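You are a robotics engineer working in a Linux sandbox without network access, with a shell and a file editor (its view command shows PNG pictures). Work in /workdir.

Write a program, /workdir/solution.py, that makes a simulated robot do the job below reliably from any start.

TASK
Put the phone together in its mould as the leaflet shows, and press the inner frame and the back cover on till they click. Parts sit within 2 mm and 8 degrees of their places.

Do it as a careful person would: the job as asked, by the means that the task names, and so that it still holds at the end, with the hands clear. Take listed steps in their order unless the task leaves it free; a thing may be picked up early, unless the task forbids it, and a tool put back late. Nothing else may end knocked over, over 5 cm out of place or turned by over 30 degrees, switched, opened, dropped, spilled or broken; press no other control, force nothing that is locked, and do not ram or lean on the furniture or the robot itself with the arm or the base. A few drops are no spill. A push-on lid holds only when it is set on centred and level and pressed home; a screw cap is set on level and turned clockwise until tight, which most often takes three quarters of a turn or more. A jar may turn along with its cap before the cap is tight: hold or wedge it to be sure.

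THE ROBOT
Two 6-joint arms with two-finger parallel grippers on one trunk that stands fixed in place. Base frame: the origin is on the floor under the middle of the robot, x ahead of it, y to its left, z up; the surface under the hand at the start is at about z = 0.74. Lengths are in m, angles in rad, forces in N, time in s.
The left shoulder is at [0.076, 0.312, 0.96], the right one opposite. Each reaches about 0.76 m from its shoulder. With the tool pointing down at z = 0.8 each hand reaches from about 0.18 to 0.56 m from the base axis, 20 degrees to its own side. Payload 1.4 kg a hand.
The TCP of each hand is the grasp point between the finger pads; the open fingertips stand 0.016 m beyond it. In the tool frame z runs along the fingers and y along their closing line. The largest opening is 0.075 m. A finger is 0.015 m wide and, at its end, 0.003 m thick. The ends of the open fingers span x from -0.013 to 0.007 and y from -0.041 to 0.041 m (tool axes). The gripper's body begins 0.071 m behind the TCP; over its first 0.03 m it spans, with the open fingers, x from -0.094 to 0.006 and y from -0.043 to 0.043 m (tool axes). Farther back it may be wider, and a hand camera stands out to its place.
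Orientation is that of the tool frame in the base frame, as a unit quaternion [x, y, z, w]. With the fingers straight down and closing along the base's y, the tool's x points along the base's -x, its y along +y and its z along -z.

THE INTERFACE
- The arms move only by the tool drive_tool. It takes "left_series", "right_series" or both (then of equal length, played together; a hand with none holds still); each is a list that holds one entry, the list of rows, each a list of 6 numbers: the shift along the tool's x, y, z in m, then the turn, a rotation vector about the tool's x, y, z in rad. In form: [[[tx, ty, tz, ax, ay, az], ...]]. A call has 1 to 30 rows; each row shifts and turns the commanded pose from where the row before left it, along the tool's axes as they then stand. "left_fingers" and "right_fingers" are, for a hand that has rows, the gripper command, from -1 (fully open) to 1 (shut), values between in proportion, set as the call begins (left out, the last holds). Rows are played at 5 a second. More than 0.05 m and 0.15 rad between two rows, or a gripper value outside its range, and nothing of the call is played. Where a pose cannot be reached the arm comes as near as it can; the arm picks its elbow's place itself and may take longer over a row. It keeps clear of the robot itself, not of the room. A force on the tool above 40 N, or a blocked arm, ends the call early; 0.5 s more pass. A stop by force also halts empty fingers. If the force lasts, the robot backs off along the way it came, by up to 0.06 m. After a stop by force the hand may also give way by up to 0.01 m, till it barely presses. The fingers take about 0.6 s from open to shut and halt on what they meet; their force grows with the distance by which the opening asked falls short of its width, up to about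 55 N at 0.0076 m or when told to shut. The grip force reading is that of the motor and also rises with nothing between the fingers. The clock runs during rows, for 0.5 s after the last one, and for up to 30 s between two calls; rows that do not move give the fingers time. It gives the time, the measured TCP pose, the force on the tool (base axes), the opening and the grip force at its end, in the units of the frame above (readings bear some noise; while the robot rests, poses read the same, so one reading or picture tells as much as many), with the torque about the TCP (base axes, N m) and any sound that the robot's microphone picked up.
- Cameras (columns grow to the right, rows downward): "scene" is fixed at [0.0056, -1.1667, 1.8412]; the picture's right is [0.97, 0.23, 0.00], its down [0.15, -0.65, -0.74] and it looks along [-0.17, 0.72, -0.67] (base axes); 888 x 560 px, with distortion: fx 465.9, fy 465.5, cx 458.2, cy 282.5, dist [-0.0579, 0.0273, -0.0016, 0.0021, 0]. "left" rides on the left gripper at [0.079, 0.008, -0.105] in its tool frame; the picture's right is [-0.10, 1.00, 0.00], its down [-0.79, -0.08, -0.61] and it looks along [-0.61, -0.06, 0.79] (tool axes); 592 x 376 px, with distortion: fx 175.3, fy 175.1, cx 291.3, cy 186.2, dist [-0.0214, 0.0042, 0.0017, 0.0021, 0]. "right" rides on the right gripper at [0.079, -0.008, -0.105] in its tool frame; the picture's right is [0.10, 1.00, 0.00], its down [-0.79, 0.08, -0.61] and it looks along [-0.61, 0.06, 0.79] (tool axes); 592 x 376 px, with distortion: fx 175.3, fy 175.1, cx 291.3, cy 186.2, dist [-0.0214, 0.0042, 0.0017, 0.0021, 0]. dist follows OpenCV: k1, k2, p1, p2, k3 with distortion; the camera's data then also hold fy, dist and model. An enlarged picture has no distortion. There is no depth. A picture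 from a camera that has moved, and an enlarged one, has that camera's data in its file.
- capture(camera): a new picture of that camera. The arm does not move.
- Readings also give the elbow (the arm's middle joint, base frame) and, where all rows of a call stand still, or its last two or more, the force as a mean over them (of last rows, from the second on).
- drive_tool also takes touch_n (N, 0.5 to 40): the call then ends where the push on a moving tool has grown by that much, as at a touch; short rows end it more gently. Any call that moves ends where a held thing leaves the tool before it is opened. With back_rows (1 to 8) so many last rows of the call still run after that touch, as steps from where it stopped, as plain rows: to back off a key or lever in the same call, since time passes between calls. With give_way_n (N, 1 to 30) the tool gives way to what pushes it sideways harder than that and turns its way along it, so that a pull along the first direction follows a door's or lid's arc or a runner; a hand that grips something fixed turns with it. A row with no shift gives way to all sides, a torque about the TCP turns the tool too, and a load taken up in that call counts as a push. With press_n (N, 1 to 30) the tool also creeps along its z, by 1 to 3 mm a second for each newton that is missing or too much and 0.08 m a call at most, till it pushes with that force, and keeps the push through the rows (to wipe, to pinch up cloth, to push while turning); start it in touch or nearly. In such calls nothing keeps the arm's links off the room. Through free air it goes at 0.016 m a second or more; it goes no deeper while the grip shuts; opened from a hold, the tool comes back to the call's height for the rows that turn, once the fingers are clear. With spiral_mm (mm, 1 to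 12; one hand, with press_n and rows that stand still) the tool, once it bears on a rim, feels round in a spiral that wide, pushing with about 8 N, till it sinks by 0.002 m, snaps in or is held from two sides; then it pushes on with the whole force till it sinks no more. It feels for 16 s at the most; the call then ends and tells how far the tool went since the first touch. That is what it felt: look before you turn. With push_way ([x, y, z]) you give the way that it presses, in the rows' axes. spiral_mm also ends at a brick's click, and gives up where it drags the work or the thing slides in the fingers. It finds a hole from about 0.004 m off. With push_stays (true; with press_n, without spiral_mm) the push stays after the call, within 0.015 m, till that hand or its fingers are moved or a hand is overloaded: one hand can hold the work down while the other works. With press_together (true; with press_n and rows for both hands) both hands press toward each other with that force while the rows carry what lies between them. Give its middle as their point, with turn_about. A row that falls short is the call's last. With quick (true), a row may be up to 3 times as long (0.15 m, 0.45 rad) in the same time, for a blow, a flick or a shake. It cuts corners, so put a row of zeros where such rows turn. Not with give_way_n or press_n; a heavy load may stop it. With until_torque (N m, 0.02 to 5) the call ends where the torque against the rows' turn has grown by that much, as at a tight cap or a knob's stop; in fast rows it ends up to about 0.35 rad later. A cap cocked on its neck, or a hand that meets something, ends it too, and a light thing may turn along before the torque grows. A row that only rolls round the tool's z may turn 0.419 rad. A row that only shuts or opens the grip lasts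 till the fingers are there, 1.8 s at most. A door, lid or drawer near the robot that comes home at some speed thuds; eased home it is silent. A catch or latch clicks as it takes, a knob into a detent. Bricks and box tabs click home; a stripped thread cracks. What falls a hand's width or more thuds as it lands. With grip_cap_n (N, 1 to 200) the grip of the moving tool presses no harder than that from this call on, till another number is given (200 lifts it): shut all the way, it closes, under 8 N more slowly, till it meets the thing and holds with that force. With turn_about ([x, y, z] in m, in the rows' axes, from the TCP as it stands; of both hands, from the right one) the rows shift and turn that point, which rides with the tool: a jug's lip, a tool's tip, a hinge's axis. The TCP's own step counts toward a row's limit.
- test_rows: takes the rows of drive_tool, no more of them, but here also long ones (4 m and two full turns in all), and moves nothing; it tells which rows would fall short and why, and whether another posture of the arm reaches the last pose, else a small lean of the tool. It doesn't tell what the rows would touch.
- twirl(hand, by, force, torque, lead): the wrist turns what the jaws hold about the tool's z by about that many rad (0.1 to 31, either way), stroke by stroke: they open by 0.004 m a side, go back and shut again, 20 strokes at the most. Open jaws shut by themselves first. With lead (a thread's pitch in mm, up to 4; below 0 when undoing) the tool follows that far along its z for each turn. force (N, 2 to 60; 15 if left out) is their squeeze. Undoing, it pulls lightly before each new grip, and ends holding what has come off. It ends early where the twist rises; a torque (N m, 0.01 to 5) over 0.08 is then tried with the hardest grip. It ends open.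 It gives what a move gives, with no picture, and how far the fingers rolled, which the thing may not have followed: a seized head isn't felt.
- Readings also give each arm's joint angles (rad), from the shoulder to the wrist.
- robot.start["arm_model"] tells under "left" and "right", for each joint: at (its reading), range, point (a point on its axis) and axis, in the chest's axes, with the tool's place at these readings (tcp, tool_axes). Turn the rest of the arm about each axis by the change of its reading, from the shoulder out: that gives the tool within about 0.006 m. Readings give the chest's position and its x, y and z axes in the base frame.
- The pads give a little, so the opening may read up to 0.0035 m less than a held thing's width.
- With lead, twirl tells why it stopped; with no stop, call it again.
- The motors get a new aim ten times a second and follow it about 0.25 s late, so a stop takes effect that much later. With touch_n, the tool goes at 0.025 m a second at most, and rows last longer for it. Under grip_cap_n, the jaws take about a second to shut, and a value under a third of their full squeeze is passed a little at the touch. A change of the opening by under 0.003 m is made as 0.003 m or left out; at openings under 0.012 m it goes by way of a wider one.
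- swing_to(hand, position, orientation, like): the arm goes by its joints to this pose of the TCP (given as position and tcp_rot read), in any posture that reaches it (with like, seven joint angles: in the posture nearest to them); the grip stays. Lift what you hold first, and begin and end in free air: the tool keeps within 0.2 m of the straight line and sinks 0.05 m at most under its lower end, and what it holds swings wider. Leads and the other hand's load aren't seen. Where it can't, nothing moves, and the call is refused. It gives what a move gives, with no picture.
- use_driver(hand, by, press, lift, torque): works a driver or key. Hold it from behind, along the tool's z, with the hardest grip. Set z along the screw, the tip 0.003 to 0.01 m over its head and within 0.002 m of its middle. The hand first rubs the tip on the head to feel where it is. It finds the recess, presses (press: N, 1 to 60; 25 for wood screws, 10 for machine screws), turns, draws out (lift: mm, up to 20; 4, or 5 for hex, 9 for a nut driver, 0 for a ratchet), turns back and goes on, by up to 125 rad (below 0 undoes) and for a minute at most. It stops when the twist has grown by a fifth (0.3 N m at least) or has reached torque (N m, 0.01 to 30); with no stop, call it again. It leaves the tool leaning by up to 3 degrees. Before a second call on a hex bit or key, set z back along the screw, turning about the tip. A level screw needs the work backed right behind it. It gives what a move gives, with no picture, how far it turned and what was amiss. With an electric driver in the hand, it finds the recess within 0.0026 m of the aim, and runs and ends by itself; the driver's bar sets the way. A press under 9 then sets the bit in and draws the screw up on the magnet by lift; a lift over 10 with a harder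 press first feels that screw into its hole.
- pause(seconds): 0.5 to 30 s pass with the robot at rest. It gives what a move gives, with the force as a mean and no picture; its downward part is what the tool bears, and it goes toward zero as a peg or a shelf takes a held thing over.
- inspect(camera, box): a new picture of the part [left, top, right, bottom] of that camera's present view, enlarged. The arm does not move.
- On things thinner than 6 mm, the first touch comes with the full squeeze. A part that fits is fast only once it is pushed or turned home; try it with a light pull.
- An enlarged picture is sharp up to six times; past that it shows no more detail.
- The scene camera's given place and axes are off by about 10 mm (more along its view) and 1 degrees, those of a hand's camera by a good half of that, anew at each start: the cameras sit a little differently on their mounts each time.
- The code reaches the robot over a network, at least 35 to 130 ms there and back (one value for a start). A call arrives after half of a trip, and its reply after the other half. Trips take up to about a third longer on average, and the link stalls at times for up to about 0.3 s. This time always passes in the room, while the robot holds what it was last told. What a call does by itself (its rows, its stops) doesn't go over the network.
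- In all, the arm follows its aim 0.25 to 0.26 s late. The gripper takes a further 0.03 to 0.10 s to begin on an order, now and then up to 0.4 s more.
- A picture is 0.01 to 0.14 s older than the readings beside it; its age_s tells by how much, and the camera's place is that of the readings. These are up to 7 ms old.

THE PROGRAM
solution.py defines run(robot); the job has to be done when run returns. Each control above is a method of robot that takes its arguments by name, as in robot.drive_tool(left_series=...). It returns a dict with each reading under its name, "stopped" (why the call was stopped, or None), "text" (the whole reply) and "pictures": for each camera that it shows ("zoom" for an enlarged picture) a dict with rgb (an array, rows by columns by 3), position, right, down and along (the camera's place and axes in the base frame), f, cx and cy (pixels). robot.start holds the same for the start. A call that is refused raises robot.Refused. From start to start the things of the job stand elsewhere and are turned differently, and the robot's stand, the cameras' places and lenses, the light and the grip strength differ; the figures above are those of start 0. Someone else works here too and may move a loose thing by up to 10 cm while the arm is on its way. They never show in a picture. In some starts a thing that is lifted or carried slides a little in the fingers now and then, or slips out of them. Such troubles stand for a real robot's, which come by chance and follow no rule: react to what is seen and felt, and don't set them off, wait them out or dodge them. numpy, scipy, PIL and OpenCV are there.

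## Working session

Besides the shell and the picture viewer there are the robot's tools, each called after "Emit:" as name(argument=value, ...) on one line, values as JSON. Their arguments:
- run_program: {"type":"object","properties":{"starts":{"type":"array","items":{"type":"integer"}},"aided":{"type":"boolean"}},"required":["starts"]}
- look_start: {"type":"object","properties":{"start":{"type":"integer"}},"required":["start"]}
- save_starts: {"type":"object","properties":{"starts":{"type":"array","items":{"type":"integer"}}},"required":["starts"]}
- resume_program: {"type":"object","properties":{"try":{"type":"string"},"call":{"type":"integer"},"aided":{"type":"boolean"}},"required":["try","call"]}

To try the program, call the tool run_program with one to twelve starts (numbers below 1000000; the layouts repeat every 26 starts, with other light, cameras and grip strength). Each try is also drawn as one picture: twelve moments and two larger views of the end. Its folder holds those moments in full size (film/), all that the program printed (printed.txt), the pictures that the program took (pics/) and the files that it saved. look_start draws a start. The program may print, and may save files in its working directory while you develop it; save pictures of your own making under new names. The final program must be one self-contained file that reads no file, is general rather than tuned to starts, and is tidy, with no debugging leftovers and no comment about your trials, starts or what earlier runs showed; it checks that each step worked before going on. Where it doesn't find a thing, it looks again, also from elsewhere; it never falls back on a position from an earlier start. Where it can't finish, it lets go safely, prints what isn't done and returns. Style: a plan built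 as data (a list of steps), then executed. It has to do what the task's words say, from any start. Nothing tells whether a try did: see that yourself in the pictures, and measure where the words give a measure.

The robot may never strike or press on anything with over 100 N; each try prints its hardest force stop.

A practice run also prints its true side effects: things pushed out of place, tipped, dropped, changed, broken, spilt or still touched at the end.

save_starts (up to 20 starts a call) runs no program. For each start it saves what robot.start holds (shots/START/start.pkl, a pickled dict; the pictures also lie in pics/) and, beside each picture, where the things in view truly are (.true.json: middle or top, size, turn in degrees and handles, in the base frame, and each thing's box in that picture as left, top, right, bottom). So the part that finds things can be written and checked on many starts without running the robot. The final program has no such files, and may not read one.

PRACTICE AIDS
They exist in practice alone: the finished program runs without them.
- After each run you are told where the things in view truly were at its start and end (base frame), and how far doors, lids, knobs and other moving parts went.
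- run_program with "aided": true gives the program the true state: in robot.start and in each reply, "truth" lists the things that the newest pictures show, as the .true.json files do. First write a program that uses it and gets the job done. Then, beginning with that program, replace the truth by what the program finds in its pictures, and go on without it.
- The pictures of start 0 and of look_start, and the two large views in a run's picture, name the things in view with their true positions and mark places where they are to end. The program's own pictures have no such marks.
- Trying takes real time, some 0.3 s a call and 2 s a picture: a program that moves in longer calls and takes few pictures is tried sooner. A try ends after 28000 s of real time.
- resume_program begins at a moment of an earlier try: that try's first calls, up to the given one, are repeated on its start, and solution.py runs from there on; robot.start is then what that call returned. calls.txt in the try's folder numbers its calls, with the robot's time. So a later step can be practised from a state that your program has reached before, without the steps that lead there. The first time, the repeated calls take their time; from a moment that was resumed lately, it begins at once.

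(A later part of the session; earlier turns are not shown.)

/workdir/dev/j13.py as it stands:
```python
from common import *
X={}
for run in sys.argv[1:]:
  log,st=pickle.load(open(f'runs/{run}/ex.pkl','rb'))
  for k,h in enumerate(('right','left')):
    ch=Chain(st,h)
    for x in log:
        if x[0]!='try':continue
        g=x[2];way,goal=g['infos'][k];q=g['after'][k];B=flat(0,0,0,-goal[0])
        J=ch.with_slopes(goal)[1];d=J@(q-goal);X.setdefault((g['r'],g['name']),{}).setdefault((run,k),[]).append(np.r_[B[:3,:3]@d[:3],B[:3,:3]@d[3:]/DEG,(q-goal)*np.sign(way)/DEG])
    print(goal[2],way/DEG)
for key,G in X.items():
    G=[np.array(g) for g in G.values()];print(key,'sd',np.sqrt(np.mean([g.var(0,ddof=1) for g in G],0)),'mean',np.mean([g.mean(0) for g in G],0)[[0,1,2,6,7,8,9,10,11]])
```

Emit:
run_program(starts=[18,3])

```text
start 18: the program ran to its end; ended at 667 s after 228 calls; force stops 0; side effects: none; picture: runs/026_start18/film.png
truly, at the start (base frame, m): green logic board middle [0.438, -0.015, 0.752], turned -87.0 degrees; yellow charging board middle [0.438, 0.275, 0.752], turned -94.0 degrees; large rear camera middle [0.498, -0.005, 0.753], turned -84.0 degrees; small rear camera middle [0.498, -0.065, 0.753], turned -92.0 degrees; earpiece middle [0.413, -0.07, 0.752], turned -94.0 degrees; loudspeaker middle [0.438, 0.335, 0.752], turned -84.0 degrees; slim battery middle [0.601, 0.135, 0.752], turned -87.0 degrees; dark blue inner frame middle [0.598, 0.283, 0.752], turned -90.0 degrees; orange back cover middle [0.598, -0.013, 0.752], turned -90.0 degrees; stripped phone chassis middle [0.493, 0.135, 0.755], turned -90.0 degrees; aluminium phone mould middle [0.493, 0.135, 0.753], turned -90.0 degrees; blue parts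 mat middle [0.513, 0.135, 0.745], turned -90.0 degrees
truly, at the end (base frame, m): green logic board middle [0.438, -0.015, 0.752], turned -87.0 degrees; yellow charging board middle [0.438, 0.275, 0.752], turned -94.0 degrees; large rear camera middle [0.498, -0.005, 0.753], turned -84.0 degrees; small rear camera middle [0.498, -0.065, 0.753], turned -92.0 degrees; tiny selfie camera middle [0.453, -0.07, 0.752], turned -87.0 degrees; earpiece middle [0.413, -0.07, 0.752], turned -94.0 degrees; loudspeaker middle [0.438, 0.335, 0.752], turned -84.0 degrees; slim battery middle [0.601, 0.135, 0.752], turned -87.0 degrees; dark blue inner frame middle [0.598, 0.283, 0.752], turned -90.0 degrees; orange back cover middle [0.598, -0.013, 0.752], turned -90.0 degrees; blue parts mat middle [0.513, 0.135, 0.745], turned -90.0 degrees; stripped phone chassis middle [0.493, 0.135, 0.755], turned -90.0 degrees; aluminium phone mould middle [0.493, 0.135, 0.753], turned -90.0 degrees; phone leaflet middle [0.795, 0.129, 0.873], turned -89.0 degrees; red phone middle [0.701, -0.51, 0.807], turned -90.0 degrees; blue phone middle [0.701, -0.588, 0.807], turned -90.0 degrees

start 3: the program ran to its end; ended at 679 s after 228 calls; force stops 0; side effects: none; picture: runs/026_start3/film.png
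truly, at the start (base frame, m): green logic board middle [0.497, 0.193, 0.752], turned -42.0 degrees; yellow charging board middle [0.292, 0.398, 0.752], turned -49.0 degrees; large rear camera middle [0.532, 0.243, 0.753], turned -39.0 degrees; small rear camera middle [0.575, 0.2, 0.753], turned -47.0 degrees; loudspeaker middle [0.25, 0.441, 0.752], turned -39.0 degrees; vibration motor middle [0.334, 0.441, 0.752], turned -47.0 degrees; slim battery middle [0.506, 0.414, 0.752], turned -42.0 degrees; dark blue inner frame middle [0.4, 0.517, 0.752], turned -45.0 degrees; orange back cover middle [0.609, 0.308, 0.752], turned -45.0 degrees; stripped phone chassis middle [0.43, 0.338, 0.755], turned -45.0 degrees; aluminium phone mould middle [0.43, 0.338, 0.753], turned -45.0 degrees; blue parts mat middle [0.444, 0.352, 0.745], turned -45.0 degrees
truly, at the end (base frame, m): green logic board middle [0.497, 0.193, 0.752], turned -42.0 degrees; yellow charging board middle [0.292, 0.398, 0.752], turned -49.0 degrees; large rear camera middle [0.532, 0.243, 0.753], turned -39.0 degrees; small rear camera middle [0.575, 0.2, 0.753], turned -47.0 degrees; tiny selfie camera middle [0.547, 0.165, 0.752], turned -42.0 degrees; earpiece middle [0.518, 0.136, 0.752], turned -49.0 degrees; loudspeaker middle [0.25, 0.441, 0.752], turned -39.0 degrees; vibration motor middle [0.334, 0.441, 0.752], turned -47.0 degrees; slim battery middle [0.506, 0.414, 0.752], turned -42.0 degrees; dark blue inner frame middle [0.4, 0.517, 0.752], turned -45.0 degrees; orange back cover middle [0.609, 0.308, 0.752], turned -45.0 degrees; stripped phone chassis middle [0.43, 0.338, 0.755], turned -45.0 degrees; aluminium phone mould middle [0.43, 0.338, 0.753], turned -45.0 degrees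; blue parts mat middle [0.444, 0.352, 0.745], turned -45.0 degrees; phone leaflet middle [0.71, 0.491, 0.873], turned -52.0 degrees
```

```bash
cd /workdir; python3 dev/j13.py 026_start18 026_start3
```

```text
0.9830346365790661 [ 0.11 -0.35 -0.49  0.8   0.42  0.35]
0.9826627054799798 [ 0.11 -0.35 -0.49  0.8   0.42  0.35]
0.986836442456187 [ 0.11 -0.35 -0.49  0.8   0.42  0.35]
0.9867368367477026 [ 0.11 -0.35 -0.49  0.8   0.42  0.35]
(430, 'a') sd [0.83 0.59 0.9  0.13 0.21 0.21 0.08 0.2  0.34 0.28 0.11 0.21] mean [-0.12 -0.04  0.24  0.03 -0.19  0.38  0.38  0.07  0.3 ]
(430, 'b') sd [0.69 0.47 0.85 0.13 0.2  0.22 0.07 0.22 0.31 0.26 0.11 0.21] mean [-0.75 -0.02 -0.53  0.03 -0.29  0.35  0.44  0.09  0.29]
(430, 'c') sd [0.73 0.5  0.79 0.11 0.22 0.21 0.07 0.18 0.28 0.29 0.09 0.21] mean [-0.85  0.09 -0.74  0.01 -0.3   0.31  0.42  0.08  0.31]
(430, 'd') sd [0.67 0.48 1.03 0.11 0.18 0.2  0.07 0.19 0.33 0.29 0.1  0.21] mean [-1.15  0.09 -0.88  0.04 -0.34  0.34  0.49  0.1   0.33]
(430, 'e') sd [0.67 0.6  0.86 0.13 0.18 0.21 0.06 0.19 0.31 0.26 0.12 0.22] mean [-0.77  0.17 -0.54  0.04 -0.32  0.4   0.5   0.17  0.37]
(430, 'f') sd [0.67 0.47 0.73 0.12 0.21 0.2  0.06 0.21 0.37 0.33 0.11 0.2 ] mean [-0.88  0.11 -0.53  0.02 -0.28  0.32  0.46  0.2   0.39]
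(430, 'g') sd [0.79 0.38 0.93 0.14 0.22 0.22 0.06 0.17 0.27 0.29 0.12 0.22] mean [-1.15  0.16 -1.16  0.02 -0.43  0.42  0.56  0.13  0.34]
(430, 'h') sd [0.69 0.6  1.05 0.11 0.18 0.19 0.07 0.19 0.38 0.32 0.1  0.19] mean [-0.99  0.2  -1.01  0.04 -0.39  0.39  0.5   0.11  0.36]
(490, 'a') sd [1.   0.48 1.57 0.14 0.24 0.25 0.07 0.24 0.51 0.37 0.17 0.26] mean [-0.22 -0.05 -0.78 -0.05 -0.74  1.22  1.06  0.06  0.21]
(490, 'b') sd [0.67 0.63 1.26 0.12 0.19 0.27 0.08 0.22 0.38 0.32 0.16 0.26] mean [-0.52 -0.01 -1.1  -0.06 -0.77  1.2   1.1   0.05  0.2 ]
(490, 'c') sd [0.72 0.55 1.12 0.14 0.2  0.28 0.07 0.19 0.28 0.23 0.19 0.26] mean [-0.63 -0.09 -1.41 -0.07 -0.82  1.22  1.12  0.02  0.14]
(490, 'd') sd [0.66 0.59 1.26 0.15 0.17 0.27 0.08 0.17 0.37 0.3  0.19 0.26] mean [-0.97  0.03 -1.81 -0.05 -0.82  1.13  1.1   0.06  0.14]
(490, 'e') sd [0.62 0.57 1.08 0.13 0.17 0.25 0.08 0.24 0.42 0.3  0.18 0.26] mean [-0.54 -0.12 -0.93 -0.04 -0.73  1.16  1.08  0.1   0.17]
(490, 'f') sd [0.55 0.52 1.39 0.14 0.2  0.24 0.08 0.22 0.34 0.31 0.18 0.25] mean [-0.76 -0.11 -1.25 -0.04 -0.79  1.21  1.14  0.09  0.17]
(490, 'g') sd [0.72 0.56 1.53 0.13 0.23 0.25 0.06 0.21 0.26 0.22 0.16 0.25] mean [-0.9  -0.05 -1.65 -0.04 -0.85  1.24  1.18  0.09  0.14]
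(490, 'h') sd [0.77 0.61 1.45 0.15 0.22 0.27 0.07 0.19 0.38 0.32 0.18 0.25] mean [-0.73 -0.11 -1.44 -0.05 -0.87  1.31  1.21  0.01  0.11]
```

```bash
cd /workdir; ls; ls src exp dev; wc -l src/*.py; cat src/00_head.py src/10_edges.py
```

```text
dev
exp
pics
runs
shots
solution.py
src
src_v1
start0
dev:
build.py
common.py
ex_a.py
exhead.py
exhead2.py
f0.py
f1.py
fingT.pkl
geo0.py
geo1.py
geo2.py
geo3.py
geo4.py
h1.py
h2.py
j1.py
j10.py
j11.py
j12.py
j13.py
j2.py
j3.py
j4.py
j5.py
j6.py
j7.py
j8.py
j9.py
kin.py
l1.py
l2.py
m1.py
m2.py
m3.py
m4.py
m5.py
m6.py
mont.py
p0.py
p1.py
p2.py
p3.py
plan.py
poses0.pkl
poses1.pkl
poses2.pkl
poses3.pkl
poses4.pkl
reach.py
refine.py
src_ctx2
t1.py
t10.py
t2.py
t3.py
t4.py
t5.py
t6.py
t7.py
t8.py
t9.py
v.py

exp:
e1.py
e2.py
e3.py
e4.py
e5.py
e6.py

src:
00_head.py
10_edges.py
20_models.py
30_kin.py
40_arm.py
50_bench.py
60_job.py
90_dev.py
   72 src/00_head.py
  344 src/10_edges.py
  190 src/20_models.py
  142 src/30_kin.py
  222 src/40_arm.py
  293 src/50_bench.py
  187 src/60_job.py
  259 src/90_dev.py
 1709 total
"""Puts the phone together in its mould, in the order of the leaflet.

The arms' readings are too coarse for pockets with 0.3 mm of play, so every pose that matters is
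measured by fitting edge models of the mould, the parts and the fingers to hand camera pictures.
Lengths are in mm and angles in rad. The work frame has x along the mat and z up; its origin is
over the mat's middle, level with the top of the mould's plate.
"""
import functools
import itertools
from dataclasses import dataclass, replace

import cv2
import numpy as np
from scipy.ndimage import gaussian_filter1d
from scipy.spatial import ConvexHull
from scipy.spatial.transform import Rotation

DEG = np.pi / 180


# ---------------------------------------------------------------- poses as 4 x 4 matrices

def pose(shift=(0, 0, 0), turn=(0, 0, 0)):
    T = np.eye(4)
    T[:3, :3] = cv2.Rodrigues(np.array(turn, float))[0]
    T[:3, 3] = shift
    return T


def flat(x, y, z, yaw=0.0):
    return pose((x, y, z), (0, 0, yaw))


def from_axes(axes, origin):
    u, _, vt = np.linalg.svd(np.array(axes, float).T)
    T = np.eye(4)
    T[:3, :3], T[:3, 3] = u @ vt, origin
    return T


def inv(T):
    S = np.eye(4)
    S[:3, :3] = T[:3, :3].T
    S[:3, 3] = -T[:3, :3].T @ T[:3, 3]
    return S


def carry(T, points):
    return np.asarray(points, float) @ T[:3, :3].T + T[:3, 3]


def twist(T):
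    """The shift and the rotation vector of a pose."""
    return np.r_[T[:3, 3], Rotation.from_matrix(T[:3, :3]).as_rotvec()]


def yaw_of(T):
    return np.arctan2(T[1, 0], T[0, 0])


def wrap(angle, period=2 * np.pi):
    return (angle + period / 2) % period - period / 2


def unit(v):
    return v / np.maximum(np.linalg.norm(v, axis=-1, keepdims=True), 1e-9)


def about(T, point, turn):
    """The pose T, turned by a rotation vector about a point."""
    return pose(point) @ pose(turn=turn) @ pose(-np.asarray(point, float)) @ T


# ---------------------------------------------------------------- edge models

# How the colour changes on leaving a shape, as weights of red, green and blue.
# ANY takes any change, and STROKE is the middle of a thin white line.
DARK, BRIGHT, WARM, COOL, RED, GREEN, ANY, STROKE = range(8)
CUES = np.array([[1, 1, 1], [-1, -1, -1], [-1.8, 0, 1.5], [1.8, 0, -1.5], [-1.5, 1.5, 1], [1, -2, 1.5], [0, 0, 0],
                 [3, 2, 0]], np.float32) / 3


@dataclass
class Edges:
    """Samples along outlines. Each has three corners of its cross-section, of which the
    outermost as seen from the camera makes the edge."""
    corners: np.ndarray
    normals: np.ndarray
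    tangents: np.ndarray
    cues: np.ndarray

    def __add__(self, other):
        return Edges(*(np.concatenate(pair) for pair in zip(vars(self).values(), vars(other).values())))

    def __getitem__(self, keep):
        return Edges(*(column[keep] for column in vars(self).values()))

    @property
    def radius(self):
        return np.linalg.norm(self.corners[:, 0, :2], axis=1).max()

    def thinned(self, count):
        return self[np.unique(np.linspace(0, len(self.cues) - 1, count).astype(int))]

    def moved(self, T):
        return Edges(carry(T, self.corners), self.normals @ T[:3, :3].T, self.tangents @ T[:3, :3].T, self.cues)

    def seen_from(self, eye):
        outward = np.einsum("nkc,nc->nk", unit(self.corners - eye), self.normals)
        return self.corners[np.arange(len(outward)), outward.argmax(1)]


def edges(points, normals, section, cue):
    """section: (outward offset, height) of the corners of the outline's cross-section."""
    section = np.array((list(section) * 3)[:3], float)
    normals = np.c_[normals, np.zeros(len(normals))]
    corners = np.c_[points, np.zeros(len(points))][:, None] + normals[:, None] * section[None, :, :1]
    corners[..., 2] = section[:, 1]
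    return Edges(corners, normals, np.cross(normals, (0, 0, 1)), np.full(len(points), cue))


def line(a, b, normal, section, cue, step=1.5):
    count = max(2, int(np.hypot(b[0] - a[0], b[1] - a[1]) / step) + 1)
    return edges(np.linspace(a, b, count), np.tile(normal, (count, 1)), section, cue)


def rect(x, y, w, h, section, cue, trim=0.8, step=1.5, sides="NSEW", hole=False):
    found = []
    for side in sides:
        n = np.array({"N": (0, 1), "S": (0, -1), "E": (1, 0), "W": (-1, 0)}[side], float)
        middle = np.array([x, y]) + n * (w / 2, h / 2)
        half = np.abs(n[::-1]) * (w / 2 - trim, h / 2 - trim)
        found.append(line(middle - half, middle + half, -n if hole else n, section, cue, step))
    return join(found)


def patch(x0, x1, y0, y1, section, cue, trim=0.8, step=1.2, sides="NSEW"):
    return rect((x0 + x1) / 2, (y0 + y1) / 2, x1 - x0, y1 - y0, section, cue, trim, step, sides)


def disc(x, y, diameter, section, cue, count=20):
    a = np.arange(count) * 2 * np.pi / count
    normals = np.c_[np.cos(a), np.sin(a)]
    return edges((x, y) + normals * diameter / 2, normals, section, cue)


def ridge(a, b, normal, count):
    """A dark edge in space from a to b, without its very ends."""
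    points = np.linspace(a, b, count + 2)[1:-1]
    tangent = unit(np.subtract(b, a))
    normal = unit(normal - tangent * (tangent @ normal))
    return Edges(np.stack([points] * 3, 1), np.tile(normal, (count, 1)), np.tile(tangent, (count, 1)),
                 np.full(count, DARK))


def join(items):
    items = list(items)
    return sum(items[1:], items[0])


def area(x0, x1, y0, y1, z, count=4):
    return np.array([(x, y, z) for x in np.linspace(x0, x1, count) for y in np.linspace(y0, y1, count)])


def ring(w, h, z, count=5):
    points = area(-w / 2, w / 2, -h / 2, h / 2, z, count)
    return points[np.isclose(np.abs(points[:, :2]), (w / 2, h / 2)).any(1)]


def block(x, y, w, h, z0, z1):
    """A box as half-spaces: rows (n, d) with n . p + d <= 0 inside."""
    return np.array([[1, 0, 0, -x - w / 2], [-1, 0, 0, x - w / 2], [0, 1, 0, -y - h / 2],
                     [0, -1, 0, y - h / 2], [0, 0, 1, -z1], [0, 0, -1, z0]], float)


def hull(points):
    return np.unique(ConvexHull(points).equations.round(6), axis=0)


def placed(solids, T):
    back = inv(T)
    return [solid @ back for solid in solids]


def lift_over(points, blocks, beside, above):
    """How far the points have to rise to clear upright blocks by these margins."""
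    blocks = np.array(blocks)
    outside = blocks[..., :3] @ points.T + blocks[..., 3:]
    return np.where(outside[:, :4].max(1) < beside, above - outside[:, 4], 0).max()


def hidden(points, eye, solids, margin=0.3):
    """Which points have one of the convex solids between them and the eye."""
    rays = eye - points
    blocked = np.zeros(len(points), bool)
    for solid in solids:
        height = points @ solid[:, :3].T + solid[:, 3] - margin
        rate = rays @ solid[:, :3].T
        t = -height / np.where(np.abs(rate) < 1e-9, 1e-9, rate)
        enter = np.where(rate < 0, t, 0).max(1).clip(0)
        leave = np.where(rate >= 0, t, 1).min(1)
        blocked |= enter < leave
    return blocked


# ---------------------------------------------------------------- fitting models to pictures

def likeness(rgb, colour):
    """From 0 to 1, how well pixels go with a colour, allowing for shade and colour cast."""
    total, due = rgb.sum(-1) + 40, sum(colour) + 40
    tint = ((rgb + 13) / total[..., None] - (np.array(colour) + 13) / due) / 0.13
    return np.exp(-0.5 * ((tint ** 2).sum(-1) + (np.log(total / due) / 0.7) ** 2)).astype(np.float32)


class Picture:
    """A picture without distortion; points are given in the camera's frame."""

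    def __init__(self, data):
        self.f, self.centre = data["f"], np.array([data["cx"], data["cy"]])
        self.rgb = np.asarray(data["rgb"], np.float32)
        self.size = np.array(self.rgb.shape[1::-1])

    def project(self, points):
        return self.centre + self.f * points[..., :2] / np.maximum(points[..., 2:], 1e-3)

    def shows(self, points, border=0.0):
        uv = self.project(points)
        return (points[..., 2] > 20) & (uv >= border).all(-1) & (uv <= self.size - 1 - border).all(-1)

    def sample(self, uv, blur=0.0):
        rgb = cv2.GaussianBlur(self.rgb, (0, 0), blur) if blur else self.rgb
        flat_uv = uv.reshape(len(uv), -1, 2).astype(np.float32)
        colours = cv2.remap(rgb, flat_uv, None, cv2.INTER_LINEAR, borderMode=cv2.BORDER_REPLICATE)
        return colours.reshape(uv.shape[:-1] + (3,))


class Probe:
    """The colour steps across a model's edges in one picture, within reach (mm) of where they are due."""
    STEP = 0.5

    def __init__(self, picture, points, model, T, reach):
        seen = carry(T, points)
        uv = picture.project(seen)
        along = unit(picture.project(carry(T, points + 0.1 * model.tangents)) - uv)
        across = along[:, ::-1] * (1, -1)
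        outward = picture.project(carry(T, points + 0.1 * model.normals)) - uv
        across *= np.sign((outward * across).sum(1, keepdims=True))
        self.scale = picture.f / seen[:, 2]
        towards = (np.c_[across, -(across * seen[:, :2]).sum(1) / seen[:, 2]] * self.scale[:, None]) @ T[:3, :3]
        # How far (px) each sample moves across its edge with a shift or turn of the model in its own frame.
        self.slopes = np.c_[towards, np.cross(points, towards)]
        self.reach = np.maximum(reach * self.scale, 1.5)
        count = int(np.ceil((min(self.reach.max(), 120) + 3) / self.STEP))
        self.offsets = np.arange(-count, count + 1) * self.STEP
        spots = uv[:, None] + self.offsets[:, None] * across[:, None]
        colours = sum(picture.sample(spots + k * along[:, None]) for k in (-2, -1, 0, 1, 2)) / 5
        change = gaussian_filter1d(colours, 1.3, axis=1, order=1, mode="nearest") / self.STEP
        self.rise = np.where(model.cues[:, None] == ANY, np.sqrt((change ** 2).mean(2)),
                             np.einsum("nkc,nc->nk", change, CUES[model.cues]))
        strokes = model.cues == STROKE
        self.rise[strokes] = -gaussian_filter1d(self.rise[strokes], 1.3, axis=1, order=1, mode="nearest") / self.STEP
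        self.contrast = self.rise / (gaussian_filter1d(colours.mean(2), 4, axis=1, mode="nearest") + 15)
        self.contrast[((spots < 1) | (spots > picture.size - 2)).any(2)] = 0

    def matches(self):
        """For each sample the offset (px) of the best step, and whether there is a clear one."""
        rows = np.arange(len(self.scale))
        peak = np.zeros_like(self.rise, bool)
        peak[:, 1:-1] = (self.rise[:, 1:-1] > self.rise[:, :-2]) & (self.rise[:, 1:-1] >= self.rise[:, 2:])
        away = np.abs(self.offsets) / self.reach[:, None]
        worth = np.where(peak & (away <= 1), np.minimum(self.contrast, 0.25) * (1 - 0.5 * away), 0)
        best = worth.argmax(1).clip(1, len(self.offsets) - 2)
        before, at, after = (self.rise[rows, best + k] for k in (-1, 0, 1))
        fine = np.clip((before - after) / np.minimum(2 * (before - 2 * at + after), -1e-6), -0.5, 0.5)
        return self.offsets[best] + fine * self.STEP, (worth[rows, best] > 0.02) & (at > 1.5)

    def support(self, moves, blur):
        """For each small move of the model (rows of twists), how well its samples then lie on steps."""
        width = max(1, int(round(blur * np.median(self.scale) / self.STEP))) * 2 + 1
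        worth = cv2.dilate(np.minimum(self.contrast / 0.08, 1).clip(0).astype(np.float32), np.ones((1, width), np.uint8))
        worth -= worth.mean(1, keepdims=True)
        columns = np.rint((moves @ self.slopes.T - self.offsets[0]) / self.STEP).astype(int)
        return worth[np.arange(len(self.scale)), columns.clip(0, len(self.offsets) - 1)].sum(1)


@dataclass
class Fit:
    """A pose, the share and the count of edge samples that bear it out, and its covariance."""
    T: np.ndarray
    share: float = 0.0
    count: int = 0
    doubt: np.ndarray = None


def covariance(doubt):
    return np.diag(np.square(doubt)) if np.ndim(doubt) == 1 else doubt


@dataclass
class Sight:
    """Pictures from one place. T takes the frame in which models are posed to the camera's frame;
    solids, in the camera's frame, may hide them."""
    pictures: list
    T: np.ndarray
    solids: list

    @property
    def eye(self):
        return inv(self.T)[:3, 3]

    def probes(self, model, T, reach):
        T = self.T @ T
        points = model.seen_from(inv(T)[:3, 3])
        free = ~hidden(carry(T, points), np.zeros(3), self.solids)
        made = []
        for picture in sorted(self.pictures, key=lambda p: -p.f):
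            inside = free & picture.shows(carry(T, points), 4)
            if inside.any():
                made.append(Probe(picture, points[inside], model[inside], T, reach))
                free &= ~inside
        return made

    def search(self, model, T, reach, turn=0.0, cell=0.5):
        """Shifts the model in its own plane, and turns it, to where most of its edges are met."""
        steps = np.arange(-reach, reach + cell / 2, cell)
        turns = np.linspace(-turn, turn, 2 * int(turn * model.radius / cell / 2) + 1) * (turn * model.radius > 2 * cell)
        moves = np.array([(x, y, 0, 0, 0, a) for x in steps for y in steps for a in turns])
        found = self.probes(model.thinned(200), T, 1.5 * reach + turn * model.radius)
        if not found:
            return T
        best = moves[sum(p.support(moves, 0.7 * cell) for p in found).argmax()]
        return T @ pose(best[:3], best[3:])

    def fit(self, model, T, doubt, reaches=(1.2, 0.7, 0.4), prior=None, grain=0.1):
        """Refines the pose T of a model. doubt: how far it may lie from the prior pose (T if none is given),
        along and about the model's axes. grain (mm): how little a single sample is to be trusted."""
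        prior, doubt = T if prior is None else prior, covariance(doubt)
        stiffness = np.linalg.inv(doubt)
        for reach in reaches:
            found = self.probes(model, T, reach)
            if not found:
                return Fit(prior, doubt=doubt)
            offsets, clear = (np.concatenate(x) for x in zip(*(p.matches() for p in found)))
            slopes = np.concatenate([p.slopes for p in found])
            scale = np.concatenate([p.scale for p in found])
            noise = np.hypot(0.3, grain * scale)
            strayed, move = twist(inv(prior) @ T), np.zeros(6)
            for width in (reach, reach / 2, reach / 3, reach / 4, reach / 4):
                miss = (offsets - slopes @ move) / np.maximum(width * scale, 0.5)
                weights = clear / (1 + miss ** 2) ** 2 / noise ** 2 / 4
                normal = slopes.T @ (slopes * weights[:, None]) + stiffness
                move = np.linalg.solve(normal, slopes.T @ (weights * offsets) - stiffness @ strayed)
            T = T @ pose(move[:3], move[3:])
        met = clear & (np.abs(offsets - slopes @ move) < np.maximum(0.2 * scale, 0.7))
        return Fit(T, met.mean(), int(met.sum()), np.linalg.inv(normal))

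    def top_view(self, middle, half, z, scale):
        """A square of the plane at height z as seen from above, and where in it something is seen."""
        steps = np.arange(-half, half + 1) / scale
        x, y = np.meshgrid(middle[0] + steps, middle[1] + steps)
        points = carry(self.T, np.dstack([x, y, np.full_like(x, z)]))
        view, seen = np.zeros(x.shape + (3,), np.float32), np.zeros(x.shape, bool)
        for picture in sorted(self.pictures, key=lambda p: p.f):
            inside = picture.shows(points, 1)
            if inside.any():
                blur = max(0.4 * picture.f / np.median(points[inside, 2]) / scale, 0.3)
                view[inside] = picture.sample(picture.project(points), blur)[inside]
                seen |= inside
        coarse = points[::4, ::4]
        blocked = hidden(coarse.reshape(-1, 3), np.zeros(3), self.solids, 1.5).reshape(coarse.shape[:2])
        seen &= ~np.kron(blocked, np.ones((4, 4), bool))[:len(x), :len(x)]
        return view, cv2.erode(seen.astype(np.uint8), np.ones((5, 5), np.uint8))

    def locate(self, model, paint, middle, reach, z, yaws, scale):
        """The few level poses at height z, within reach of middle, in which a model's edges and its paint (pairs of
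        a colour and points) are best met, the best first. scale (px/mm) sets how nearly they have to be met."""
        model, eye = model.thinned(70), self.eye
        level = z + model.corners[..., 2].mean()
        inner, margin = int(reach * scale), int((model.radius + 8) * scale) + 1
        view, seen = self.top_view(middle, inner + margin, level, scale)
        size = 2 * inner + 1
        light = cv2.GaussianBlur(view.mean(2), (0, 0), 2.5) + 15
        slope = [cv2.Sobel(view, -1, *d) * (seen / light / 8)[..., None] for d in ((1, 0), (0, 1))]
        painted = [likeness(view, colour) * seen / len(points) / len(paint) for colour, points in paint]

        @functools.lru_cache(None)
        def steps(cue, way):
            c, s = np.cos(way * np.pi / 12), np.sin(way * np.pi / 12)
            across, along = c * slope[0] + s * slope[1], c * slope[1] - s * slope[0]
            if cue == ANY:
                step = np.sqrt((across ** 2).mean(2)) - np.sqrt((along ** 2).mean(2))
            else:
                step = across @ CUES[cue] - np.abs(along @ CUES[cue])
            met = cv2.dilate((step / (step.clip(0) + 0.04)).clip(0).astype(np.float32), np.ones((2, 2), np.uint8))
            return (met - 0.5 * cv2.blur(met, (13, 13))) / len(model.cues)

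        def window(layer, point):
            ray = point - eye
            spot = (eye + ray * (level - eye[2]) / ray[2])[:2] - middle
            u, v = np.rint(spot * scale + margin + 0.25).astype(int).clip(0, 2 * margin)
            return layer[v:v + size, u:u + size]

        scores = []
        for yaw in yaws:
            T = flat(*middle, z, yaw)
            posed = model.moved(T)
            ways = np.rint(np.arctan2(posed.normals[:, 1], posed.normals[:, 0]) * 12 / np.pi).astype(int) % 24
            scores.append(sum(window(steps(*kind), p) for p, *kind in zip(posed.seen_from(eye), posed.cues, ways))
                          + sum(window(layer, p) for layer, (_, ps) in zip(painted, paint) for p in carry(T, ps)))
        best, turns, found = np.max(scores, 0).astype(np.float32) / 2, np.argmax(scores, 0), []
        for _ in range(3):
            _, top, _, (u, v) = cv2.minMaxLoc(best)
            found.append(Fit(flat(*(middle + (np.array([u, v]) - inner) / scale), z, yaws[turns[v, u]]), top))
            cv2.circle(best, (u, v), int(model.radius * scale / 2) + 2, 0, -1)
        return found
```

```bash
cd /workdir; cat src/20_models.py src/30_kin.py
```

```text
# ---------------------------------------------------------------- the phone

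TABLE, MAT, PEDESTAL, FLOOR, RIB_TOP, RIM_TOP, GUIDE_TOP = -13.0, -10.0, -3.0, 2.0, 3.8, 4.5, 10.0
PLAY = 0.3
BLUE, METAL, BLACK = (15, 75, 170), (150, 158, 172), (36, 38, 44)
CORNERS = list(itertools.product((-1, 1), repeat=2))


@dataclass(eq=False)
class Part:
    """A part's frame has its origin in the middle of its underside."""
    name: str
    size: tuple
    place: tuple
    paint: list
    marks: Edges           # the edges that show against any ground
    outline: Edges = None  # those that its pocket hides
    symmetry: int = 1      # how many of its turns look alike; 0 for all
    ribs: str = ""         # the sides on which its pocket's rib stands free
    holds: list = None     # what it can be taken by, the best first: x, y, length, width, the fingertips' height, top

    def __post_init__(self):
        self.holds = self.holds or [(0, 0, *self.size[:2], 0.7, self.size[2])]
        self.edges = self.marks + self.outline if self.outline else self.marks
        self.seat, self.solid = flat(*self.place), block(*self.holds[0][:4], 0, self.size[2])

    def box(self, margin=0.0):
        w, h = np.array(self.size[:2]) / 2 + margin
        return np.r_[area(-w, w, -h, h, 0, 2), area(-w, w, -h, h, self.size[2], 2)]


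def logic_board():
    shields = [patch(-2.9, 13, *span, [(0, 3.5)], ANY) for span in ((4.6, 16.4), (-17.4, 1.4))]
    plugs = [patch(-13.5, -11.75, *span, [(0, 2.55)], WARM, 0.5, sides="NSE") for span in ((7.5, 14.65), (-4.55, 2.65))]
    return Part("logic board", (30, 39, 3.5), (45, -11, FLOOR),
                [((45, 95, 65), area(-13, -5, -18, 18, 1)), (METAL, area(-1, 11, -15, 14, 3))],
                join(shields + plugs), rect(0, 0, 30, 39, [(0, 0.5), (0, 1.3)], GREEN, 2),
                ribs="NE", holds=[(5, -0.5, 16, 34, 1.8, 3.5)])


def charging_board():
    marks = (patch(-11.9, -0.75, 5.05, 10.95, [(0, 1.4), (0, 3.9)], DARK, step=0.7, sides="NSE")
             + patch(-12, -5.2, -11.9, -4.35, [(0, 1.4), (0, 3.9)], ANY, 1.5, 0.7, "NSE"))
    return Part("charging board", (24, 28, 4), (-59, 16.5, FLOOR),
                [((190, 140, 50), area(1, 10, -12, 12, 1)), (BLACK, area(-10, -2, 6.5, 9.5, 4, 2))],
                marks, rect(0, 0, 24, 28, [(0, 0.5), (0, 1.2)], WARM, 2, 1),
                ribs="S", holds=[(-6.5, -0.6, 11, 23, 1.8, 3.9)])


def camera(name, width, height, can, lens, x, y, ribs):
    marks = (disc(0, 0, lens, [(0, can + 0.2), (0, height)], DARK, 32)
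             + rect(0, 0, width - 0.2, width - 0.2, [(0, can)], ANY, step=width / 14))
    return Part(name, (width, width, height), (x, y, FLOOR),
                [(BLACK, ring(0.58 * lens, 0.58 * lens, height, 3)), (METAL, ring(0.78 * width, 0.78 * width, can, 2))],
                marks, symmetry=4, ribs=ribs, holds=[(0, 0, width, width, can / 5 - 0.1, can)])


def sounder(name, size, plate, x, y):
    return Part(name, (*size, 4), (x, y, FLOOR),
                [(BLACK, ring(*np.add(size, plate) / 2, 4)), (METAL, ring(*np.multiply(plate, 0.6), 4, 3))],
                rect(0, 0, *plate, [(0, 4)], BRIGHT, 1.3, sum(plate) / 35),
                rect(0, 0, *size, [(0, 0.4), (0, 3.6)], DARK, 1.2, sum(size) / 30), symmetry=2, ribs="N")


def motor():
    return Part("motor", (10, 10, 4), (-59, -4.7, FLOOR), [((145, 35, 35), area(-2, 2, -2, 2, 4))],
                disc(0, 0, 7.6, [(0, 4)], RED, 32) + disc(0, 0, 10.05, [(0, 3.55)], ANY, 32), symmetry=0, ribs="EW")


def battery():
    marks = patch(-5.37, 25, -22.5, -13.44, [(0, 3.95)], BRIGHT) + rect(33, 9, 4, 36, [(0, 4)], WARM, 0, 1, "W")
    outline = (rect(-2, 0, 66, 55.6, [(0, 0.3), (0, 3.7)], DARK, 2, 2, "NSW")
               + rect(33, 0, 4, 56, [(0, 0), (0, 4)], WARM, 2, 2, "E"))
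    return Part("battery", (70, 56, 4), (-8, 0, FLOOR),
                [(BLACK, area(-31, 27, -9, 24, 4)), ((190, 165, 50), area(33, 33, 0, 25, 4))], marks, outline)


def inner_frame():
    contacts = [rect(x, y, 3.25, 2.3, [(0, 4)], WARM, 0.5, 1) for x in (-68, -50, 67.5) for y in (-5.8, -25.8)]
    outline = (rect(0, 0, 150, 68, [(0, 0.5), (0, 3.3)], DARK, 9, 3)
               + rect(-8.27, 0, 71.8, 64.9, [(0, 3), (0, 3.8)], DARK, 7, 3, "EW", True))
    return Part("inner frame", (150, 68, 4), (0, 0, 4.0),
                [((42, 48, 90), np.r_[area(-71, -48, 0, 28, 4), area(31, 70, 5, 9, 4)]),
                 ((105, 112, 150), area(38, 55, -21, -2, 4))],
                join(contacts) + patch(34.6, 58.7, -24.8, 1.2, [(0, 4)], BRIGHT), outline,
                holds=[(0, 0, 150, 68, 0.5, 4), (51.3, 0, 47.4, 20, 0.5, 4)])


def back_cover():
    marks = (patch(34.67, 72.4, 9.68, 30.4, [(0, 1.5), (0, 3.4)], ANY, 4.5)
             + disc(45, 21, 9, [(0, 3.6)], BRIGHT) + disc(63.5, 21, 12.15, [(0, 3.6)], BRIGHT)
             + rect(0, 0, 150, 68, [(0, 0), (0, 1.5)], WARM, 9, 2.5))
    return Part("back cover", (150, 68, 1.5), (0, 0, 7.5),
                [((200, 105, 60), area(-68, 68, -28, 4, 1.5, 5)), (BLACK, area(53, 55, 12, 29, 3.4, 3))], marks,
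                holds=[(0, 0, 150, 68, -1.2, 1.5), (53.5, 20, 37.7, 20.7, 1.8, 3.4)])


INNER_PARTS = [
    logic_board(), charging_board(),
    camera("large camera", 15, 5.4, 3.85, 11.95, 63.5, 21, "SW"),
    camera("small camera", 11, 5.05, 3.6, 8.3, 45, 21, "NSEW"),
    sounder("earpiece", (8.5, 15), (5.35, 10.55), 67.5, -21),
    camera("selfie camera", 8, 4.1, 2.9, 5.45, 67.5, -3.5, "NS"),
    motor(), sounder("loudspeaker", (24, 19), (15.05, 13.5), -59, -21.5), battery(),
]
FRAME, COVER = inner_frame(), back_cover()
GUIDES = [solid for a, b in CORNERS for solid in (block(69 * a, 37.3 * b, 24.6, 6, 0, GUIDE_TOP),
                                                  block(78.3 * a, 28.8 * b, 6, 23, 0, GUIDE_TOP))]
WALLS = ([block(0, 0, 184, 102, MAT, 0), block(0, 0, 150, 68, 0, RIB_TOP)]
         + [block(0, 33 * side, 150, 2, 0, RIM_TOP) for side in (-1, 1)]
         + [block(74 * side, 0, 2, 68, 0, RIM_TOP) for side in (-1, 1)])
GROUND = [block(0, 0, 480, 270, TABLE, MAT), block(0, 0, 4000, 4000, TABLE - 20, TABLE)]


def guide_edges():
    wall, found = [(0, 0), (0, GUIDE_TOP)], []
    for a, b in CORNERS:
        found += [line((58 * a, 40.3 * b), (79 * a, 40.3 * b), (0, b), wall, DARK, 2),
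                  line((81.3 * a, 18.5 * b), (81.3 * a, 38 * b), (a, 0), wall, DARK, 2),
                  line((56.7 * a, 37.3 * b), (56.7 * a, 39.5 * b), (-a, 0), wall, DARK, 1),
                  line((78.3 * a, 17.4 * b), (80.5 * a, 17.4 * b), (0, -b), wall, DARK, 1)]
    return join(found)


def chassis_edges():
    found = [rect(-8, 16 * side, 60, 9, [(0, FLOOR + 0.05)], BRIGHT, step=2) for side in (-1, 1)]
    found.append(rect(0, 0, 150, 68, [(0, 0), (0, RIM_TOP - 0.8), (-0.7, RIM_TOP - 0.1)], DARK, trim=20, step=2.5))
    for part in INNER_PARTS:
        box = (*part.place[:2], part.size[0] + 2 * PLAY, part.size[1] + 2 * PLAY)
        step = 1.2 + part.size[0] / 40
        found.append(rect(*box, [(0, FLOOR), (0, FLOOR + 1.3), (-0.6, RIB_TOP)], DARK, 1.2, step, hole=True))
        if part.ribs:
            found.append(rect(*box, [(1, FLOOR), (1, RIB_TOP)], DARK, 0.5, step, part.ribs))
    return join(found)


PLATE = rect(0, 0, 184, 102, [(-0.87, -0.2), (-0.1, -0.97)], WARM, trim=8, step=2.5)
MOULD, CHASSIS = PLATE + guide_edges(), chassis_edges()
PLATE_PAINT = [(METAL, ring(172, 92, 0)), (BLUE, ring(205, 122, MAT))]
MAT_EDGE = rect(0, 0, 479.8, 269.7, [(0, -11.5), (0, -10.75)], COOL, trim=10, step=3)
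RULER = edges(np.c_[np.linspace(-220, 220, 89), np.full(89, -126)], np.tile((1, 0), (89, 1)), [(0, MAT - 0.1)], STROKE)
MAT_PAINT = [(BLUE, ring(440, 230, MAT, 7)), (BLUE, ring(360, 160, MAT))]


# ---------------------------------------------------------------- the hand, in the tool's frame

TIP, FRONT, WIDEST = 16.0, 5.05, 75.0
DOWN = pose(turn=(0, np.pi, 0))
# Cross-sections of a finger: z, the x of its back, its thickness.
FINGER = np.array([(TIP, -6.52, 2.69), (-11.7, -29.7, 7.53), (-30, -45, 14.95), (-71, -80, 32)])


def finger_corners(opening, side, section):
    z, back, thickness = FINGER[section]
    pad = opening / 2 + 0.13
    return np.array([(x, side * y, z) for x in (FRONT, back) for y in (pad, pad + thickness)])


def finger_edges(opening):
    found = []
    for side in (-1, 1):
        tip, knee, root = (finger_corners(opening, side, k) for k in range(3))
        outward = np.array([0.0, side, 0])
        found += [ridge(tip[1], knee[1], outward, 20), ridge(knee[1], root[1], outward, 20),
                  ridge(tip[0], tip[1], np.array([0.5, 0, 1]), 6),
                  ridge(tip[0], tip[2], -outward, 10), ridge(tip[2], knee[2], -outward, 20)]
    return join(found)


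def finger_points(closed, opened):
    """Points of the space that the fingers' ends sweep between two openings."""
    points = []
    for z in TIP - np.array([0, 1.5, 3, 5, 8, 12, 20]):
        back, thickness = (np.interp(-z, -FINGER[:, 0], FINGER[:, k]) for k in (1, 2))
        points.append(area(back, FRONT, closed / 2, opened / 2 + thickness, z, 5))
    return np.concatenate(points + [p * (1, -1, 1) for p in points])


def hand_solids(opening):
    fingers = [hull(np.r_[finger_corners(opening, side, k), finger_corners(opening, side, k + 1)])
               for side in (-1, 1) for k in range(3)]
    return fingers + [block(-44, 0, 100, 90, -200, -71)]


def camera_mount(side):
    s = 1 if side == "right" else -1
    return from_axes([[0.0967 * s, 0.9953, 0], [-0.7871, 0.0768 * s, -0.6121], [-0.6092, 0.0588 * s, 0.7908]],
                     (79, -7.4 * s, -104.75))


# ---------------------------------------------------------------- kinematics

class Chain:
    """The six joints of an arm, as its readings describe them."""
    JOINTS = [0, 1, 3, 4, 5, 6]

    def __init__(self, start, side):
        model = start["arm_model"][side]
        chest = pose(1000 * np.array(start["chest position"]))
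        self.zero = np.array(model["at"])[self.JOINTS]
        self.low, self.high = np.array(model["range"])[self.JOINTS].T
        self.points = carry(chest, 1000 * np.array(model["point"])[self.JOINTS])
        self.axes = unit(np.array(model["axis"])[self.JOINTS])
        self.tool = chest @ from_axes(model["tool_axes"], 1000 * np.array(model["tcp"]))

    def links(self, q):
        T, frames = np.eye(4), []
        for point, axis, angle in zip(self.points, self.axes, q - self.zero):
            step = pose(turn=axis * angle)
            step[:3, 3] = point - step[:3, :3] @ point
            T = T @ step
            frames.append(T)
        return np.array(frames)

    def forward(self, q):
        return self.links(q)[-1] @ self.tool

    def with_slopes(self, q):
        """The tool's pose, and its shift and turn (base axes) for each joint."""
        frames = self.links(q)
        T = frames[-1] @ self.tool
        axes = np.einsum("nij,nj->ni", frames[:, :3, :3], self.axes)
        points = np.einsum("nij,nj->ni", frames[:, :3, :3], self.points) + frames[:, :3, 3]
        return T, np.r_[np.cross(axes, T[:3, 3] - points).T, axes.T]

    def guess(self, T):
        """A posture with the elbow up from which to solve for T."""
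        out = T[:2, 3] - self.points[0, :2]
        bearing, way = np.arctan2(out[1], out[0]), np.sign(self.axes[0, 2])
        return np.array([bearing * way, 0.9, 1.2, 1.0, np.pi / 2, wrap(bearing - yaw_of(T) - np.pi) * way])

    def solve(self, goal, q=None):
        """Joint angles for a tool pose, or None if it is out of reach."""
        q = self.guess(goal) if q is None else np.array(q, float)
        weights = np.array([1, 1, 1, 200, 200, 200])
        for _ in range(25):
            T, slopes = self.with_slopes(q)
            turn = cv2.Rodrigues(goal[:3, :3] @ T[:3, :3].T)[0].ravel()
            miss = np.r_[goal[:3, 3] - T[:3, 3], turn] * weights
            if np.abs(miss).max() < 0.005:
                return q
            slopes = slopes * weights[:, None]
            step = np.linalg.solve(slopes.T @ slopes + np.eye(6), slopes.T @ miss)
            q = q + step / max(1, np.abs(step).max() / 0.4)
        return None

    def room(self, q):
        """How far (rad) a posture is from the joints' ends and from a stretched elbow."""
        return -1.0 if q is None else min((q - self.low).min(), (self.high - q).min(), q[2] - 0.3)


class Errors:
    """The way in which an arm's true pose in the work frame differs from its readings:
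    the joints' offsets, their sag under the arm's weight, their play, and the work frame's place."""
    OFFSET, SAG, SLOP, WORK = slice(0, 6), slice(6, 12), slice(12, 18), slice(18, 22)
    DOUBT = np.r_[[1.2 * DEG] * 5, 4 * DEG, [0.8 * DEG] * 6, np.array([5, 1, 1, 5, 3, 5]) * DEG / 100, 20, 20, 3, 5 * DEG]

    def __init__(self, chain, work):
        self.chain, self.work, self.last = chain, work, None
        self.x = np.zeros(22)
        self.x[self.SLOP] = np.array([0.15, 0, 0, 0.05, 0.09, 0.05]) * DEG

    def frame(self, x=None):
        return self.work @ flat(*(self.x if x is None else x)[self.WORK])

    def offsets(self, q, x):
        return x[self.OFFSET] + x[self.SAG] * self.chain.with_slopes(q)[1][2] / 400

    def slop(self, lag, x=None):
        return (self.x if x is None else x)[self.SLOP] * np.tanh(lag / (0.2 * DEG))

    def tool(self, q, lag=0.0, x=None):
        x = self.x if x is None else x
        return inv(self.frame(x)) @ self.chain.forward(q + self.offsets(q, x) + self.slop(lag, x))

    def posture(self, T, near=None):
        """The joint readings at which the tool truly has the pose T, or None."""
        true = self.chain.solve(self.frame() @ T, None if near is None else near + self.offsets(near, self.x))
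        if true is None:
            return None
        return true - self.offsets(true - self.offsets(true, self.x), self.x)

    def drift(self, q):
        """How far the errors may have changed on the way since the last sighting."""
        way = np.zeros(6) if self.last is None else np.abs(q - self.last)
        self.last = q
        return np.r_[0.04 * DEG + 0.2 * DEG * np.sqrt(way + 0.2 * way.max()), np.zeros(16)]


class Belief:
    """One Kalman filter for the errors of the arms and the poses of the things on the bench."""

    def __init__(self):
        self.P, self.slots, self.poses = np.zeros((0, 0)), {}, {}

    def reset(self, member, doubt):
        if member not in self.slots:
            self.slots[member] = slice(len(self.P), len(self.P) + len(doubt))
            self.P = np.pad(self.P, (0, len(doubt)))
        self.P[self.slots[member]] = self.P[:, self.slots[member]] = 0
        self.blur(member, doubt)

    def blur(self, member, doubt):
        self.P[self.slots[member], self.slots[member]] += covariance(doubt)

    def put(self, thing, T, doubt):
        self.poses[thing] = T
        self.reset(thing, doubt)

    def expect(self, arm, thing):
        """The covariance of a thing's pose as seen from an arm's tool."""
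        def seen(x):
            return inv(arm.errors.tool(arm.q, arm.q - arm.aim, x)) @ self.poses[thing]
        back, self.H = inv(seen(arm.errors.x)), np.zeros((6, len(self.P)))
        self.H[:, self.slots[arm]] = np.array([twist(back @ seen(arm.errors.x + e)) for e in 1e-5 * np.eye(22)]).T / 1e-5
        self.H[:, self.slots[thing]] = np.eye(6)
        return self.H @ self.P @ self.H.T

    def learn(self, arm, thing, seen, doubt):
        """Takes in the thing's pose as seen from the tool, and the doubt to which the expected one has shrunk."""
        before = self.H @ self.P @ self.H.T
        gain = self.P @ self.H.T @ np.linalg.inv(before)
        for _ in range(3):
            change = gain @ twist(inv(self.poses[thing]) @ arm.tool @ seen)
            for member, slot in self.slots.items():
                if member in self.poses:
                    self.poses[member] = self.poses[member] @ pose(*change[slot].reshape(2, 3))
                else:
                    member.errors.x = member.errors.x + change[slot]
        self.P = self.P - gain @ (before - doubt) @ gain.T
        self.P = (self.P + self.P.T) / 2
```

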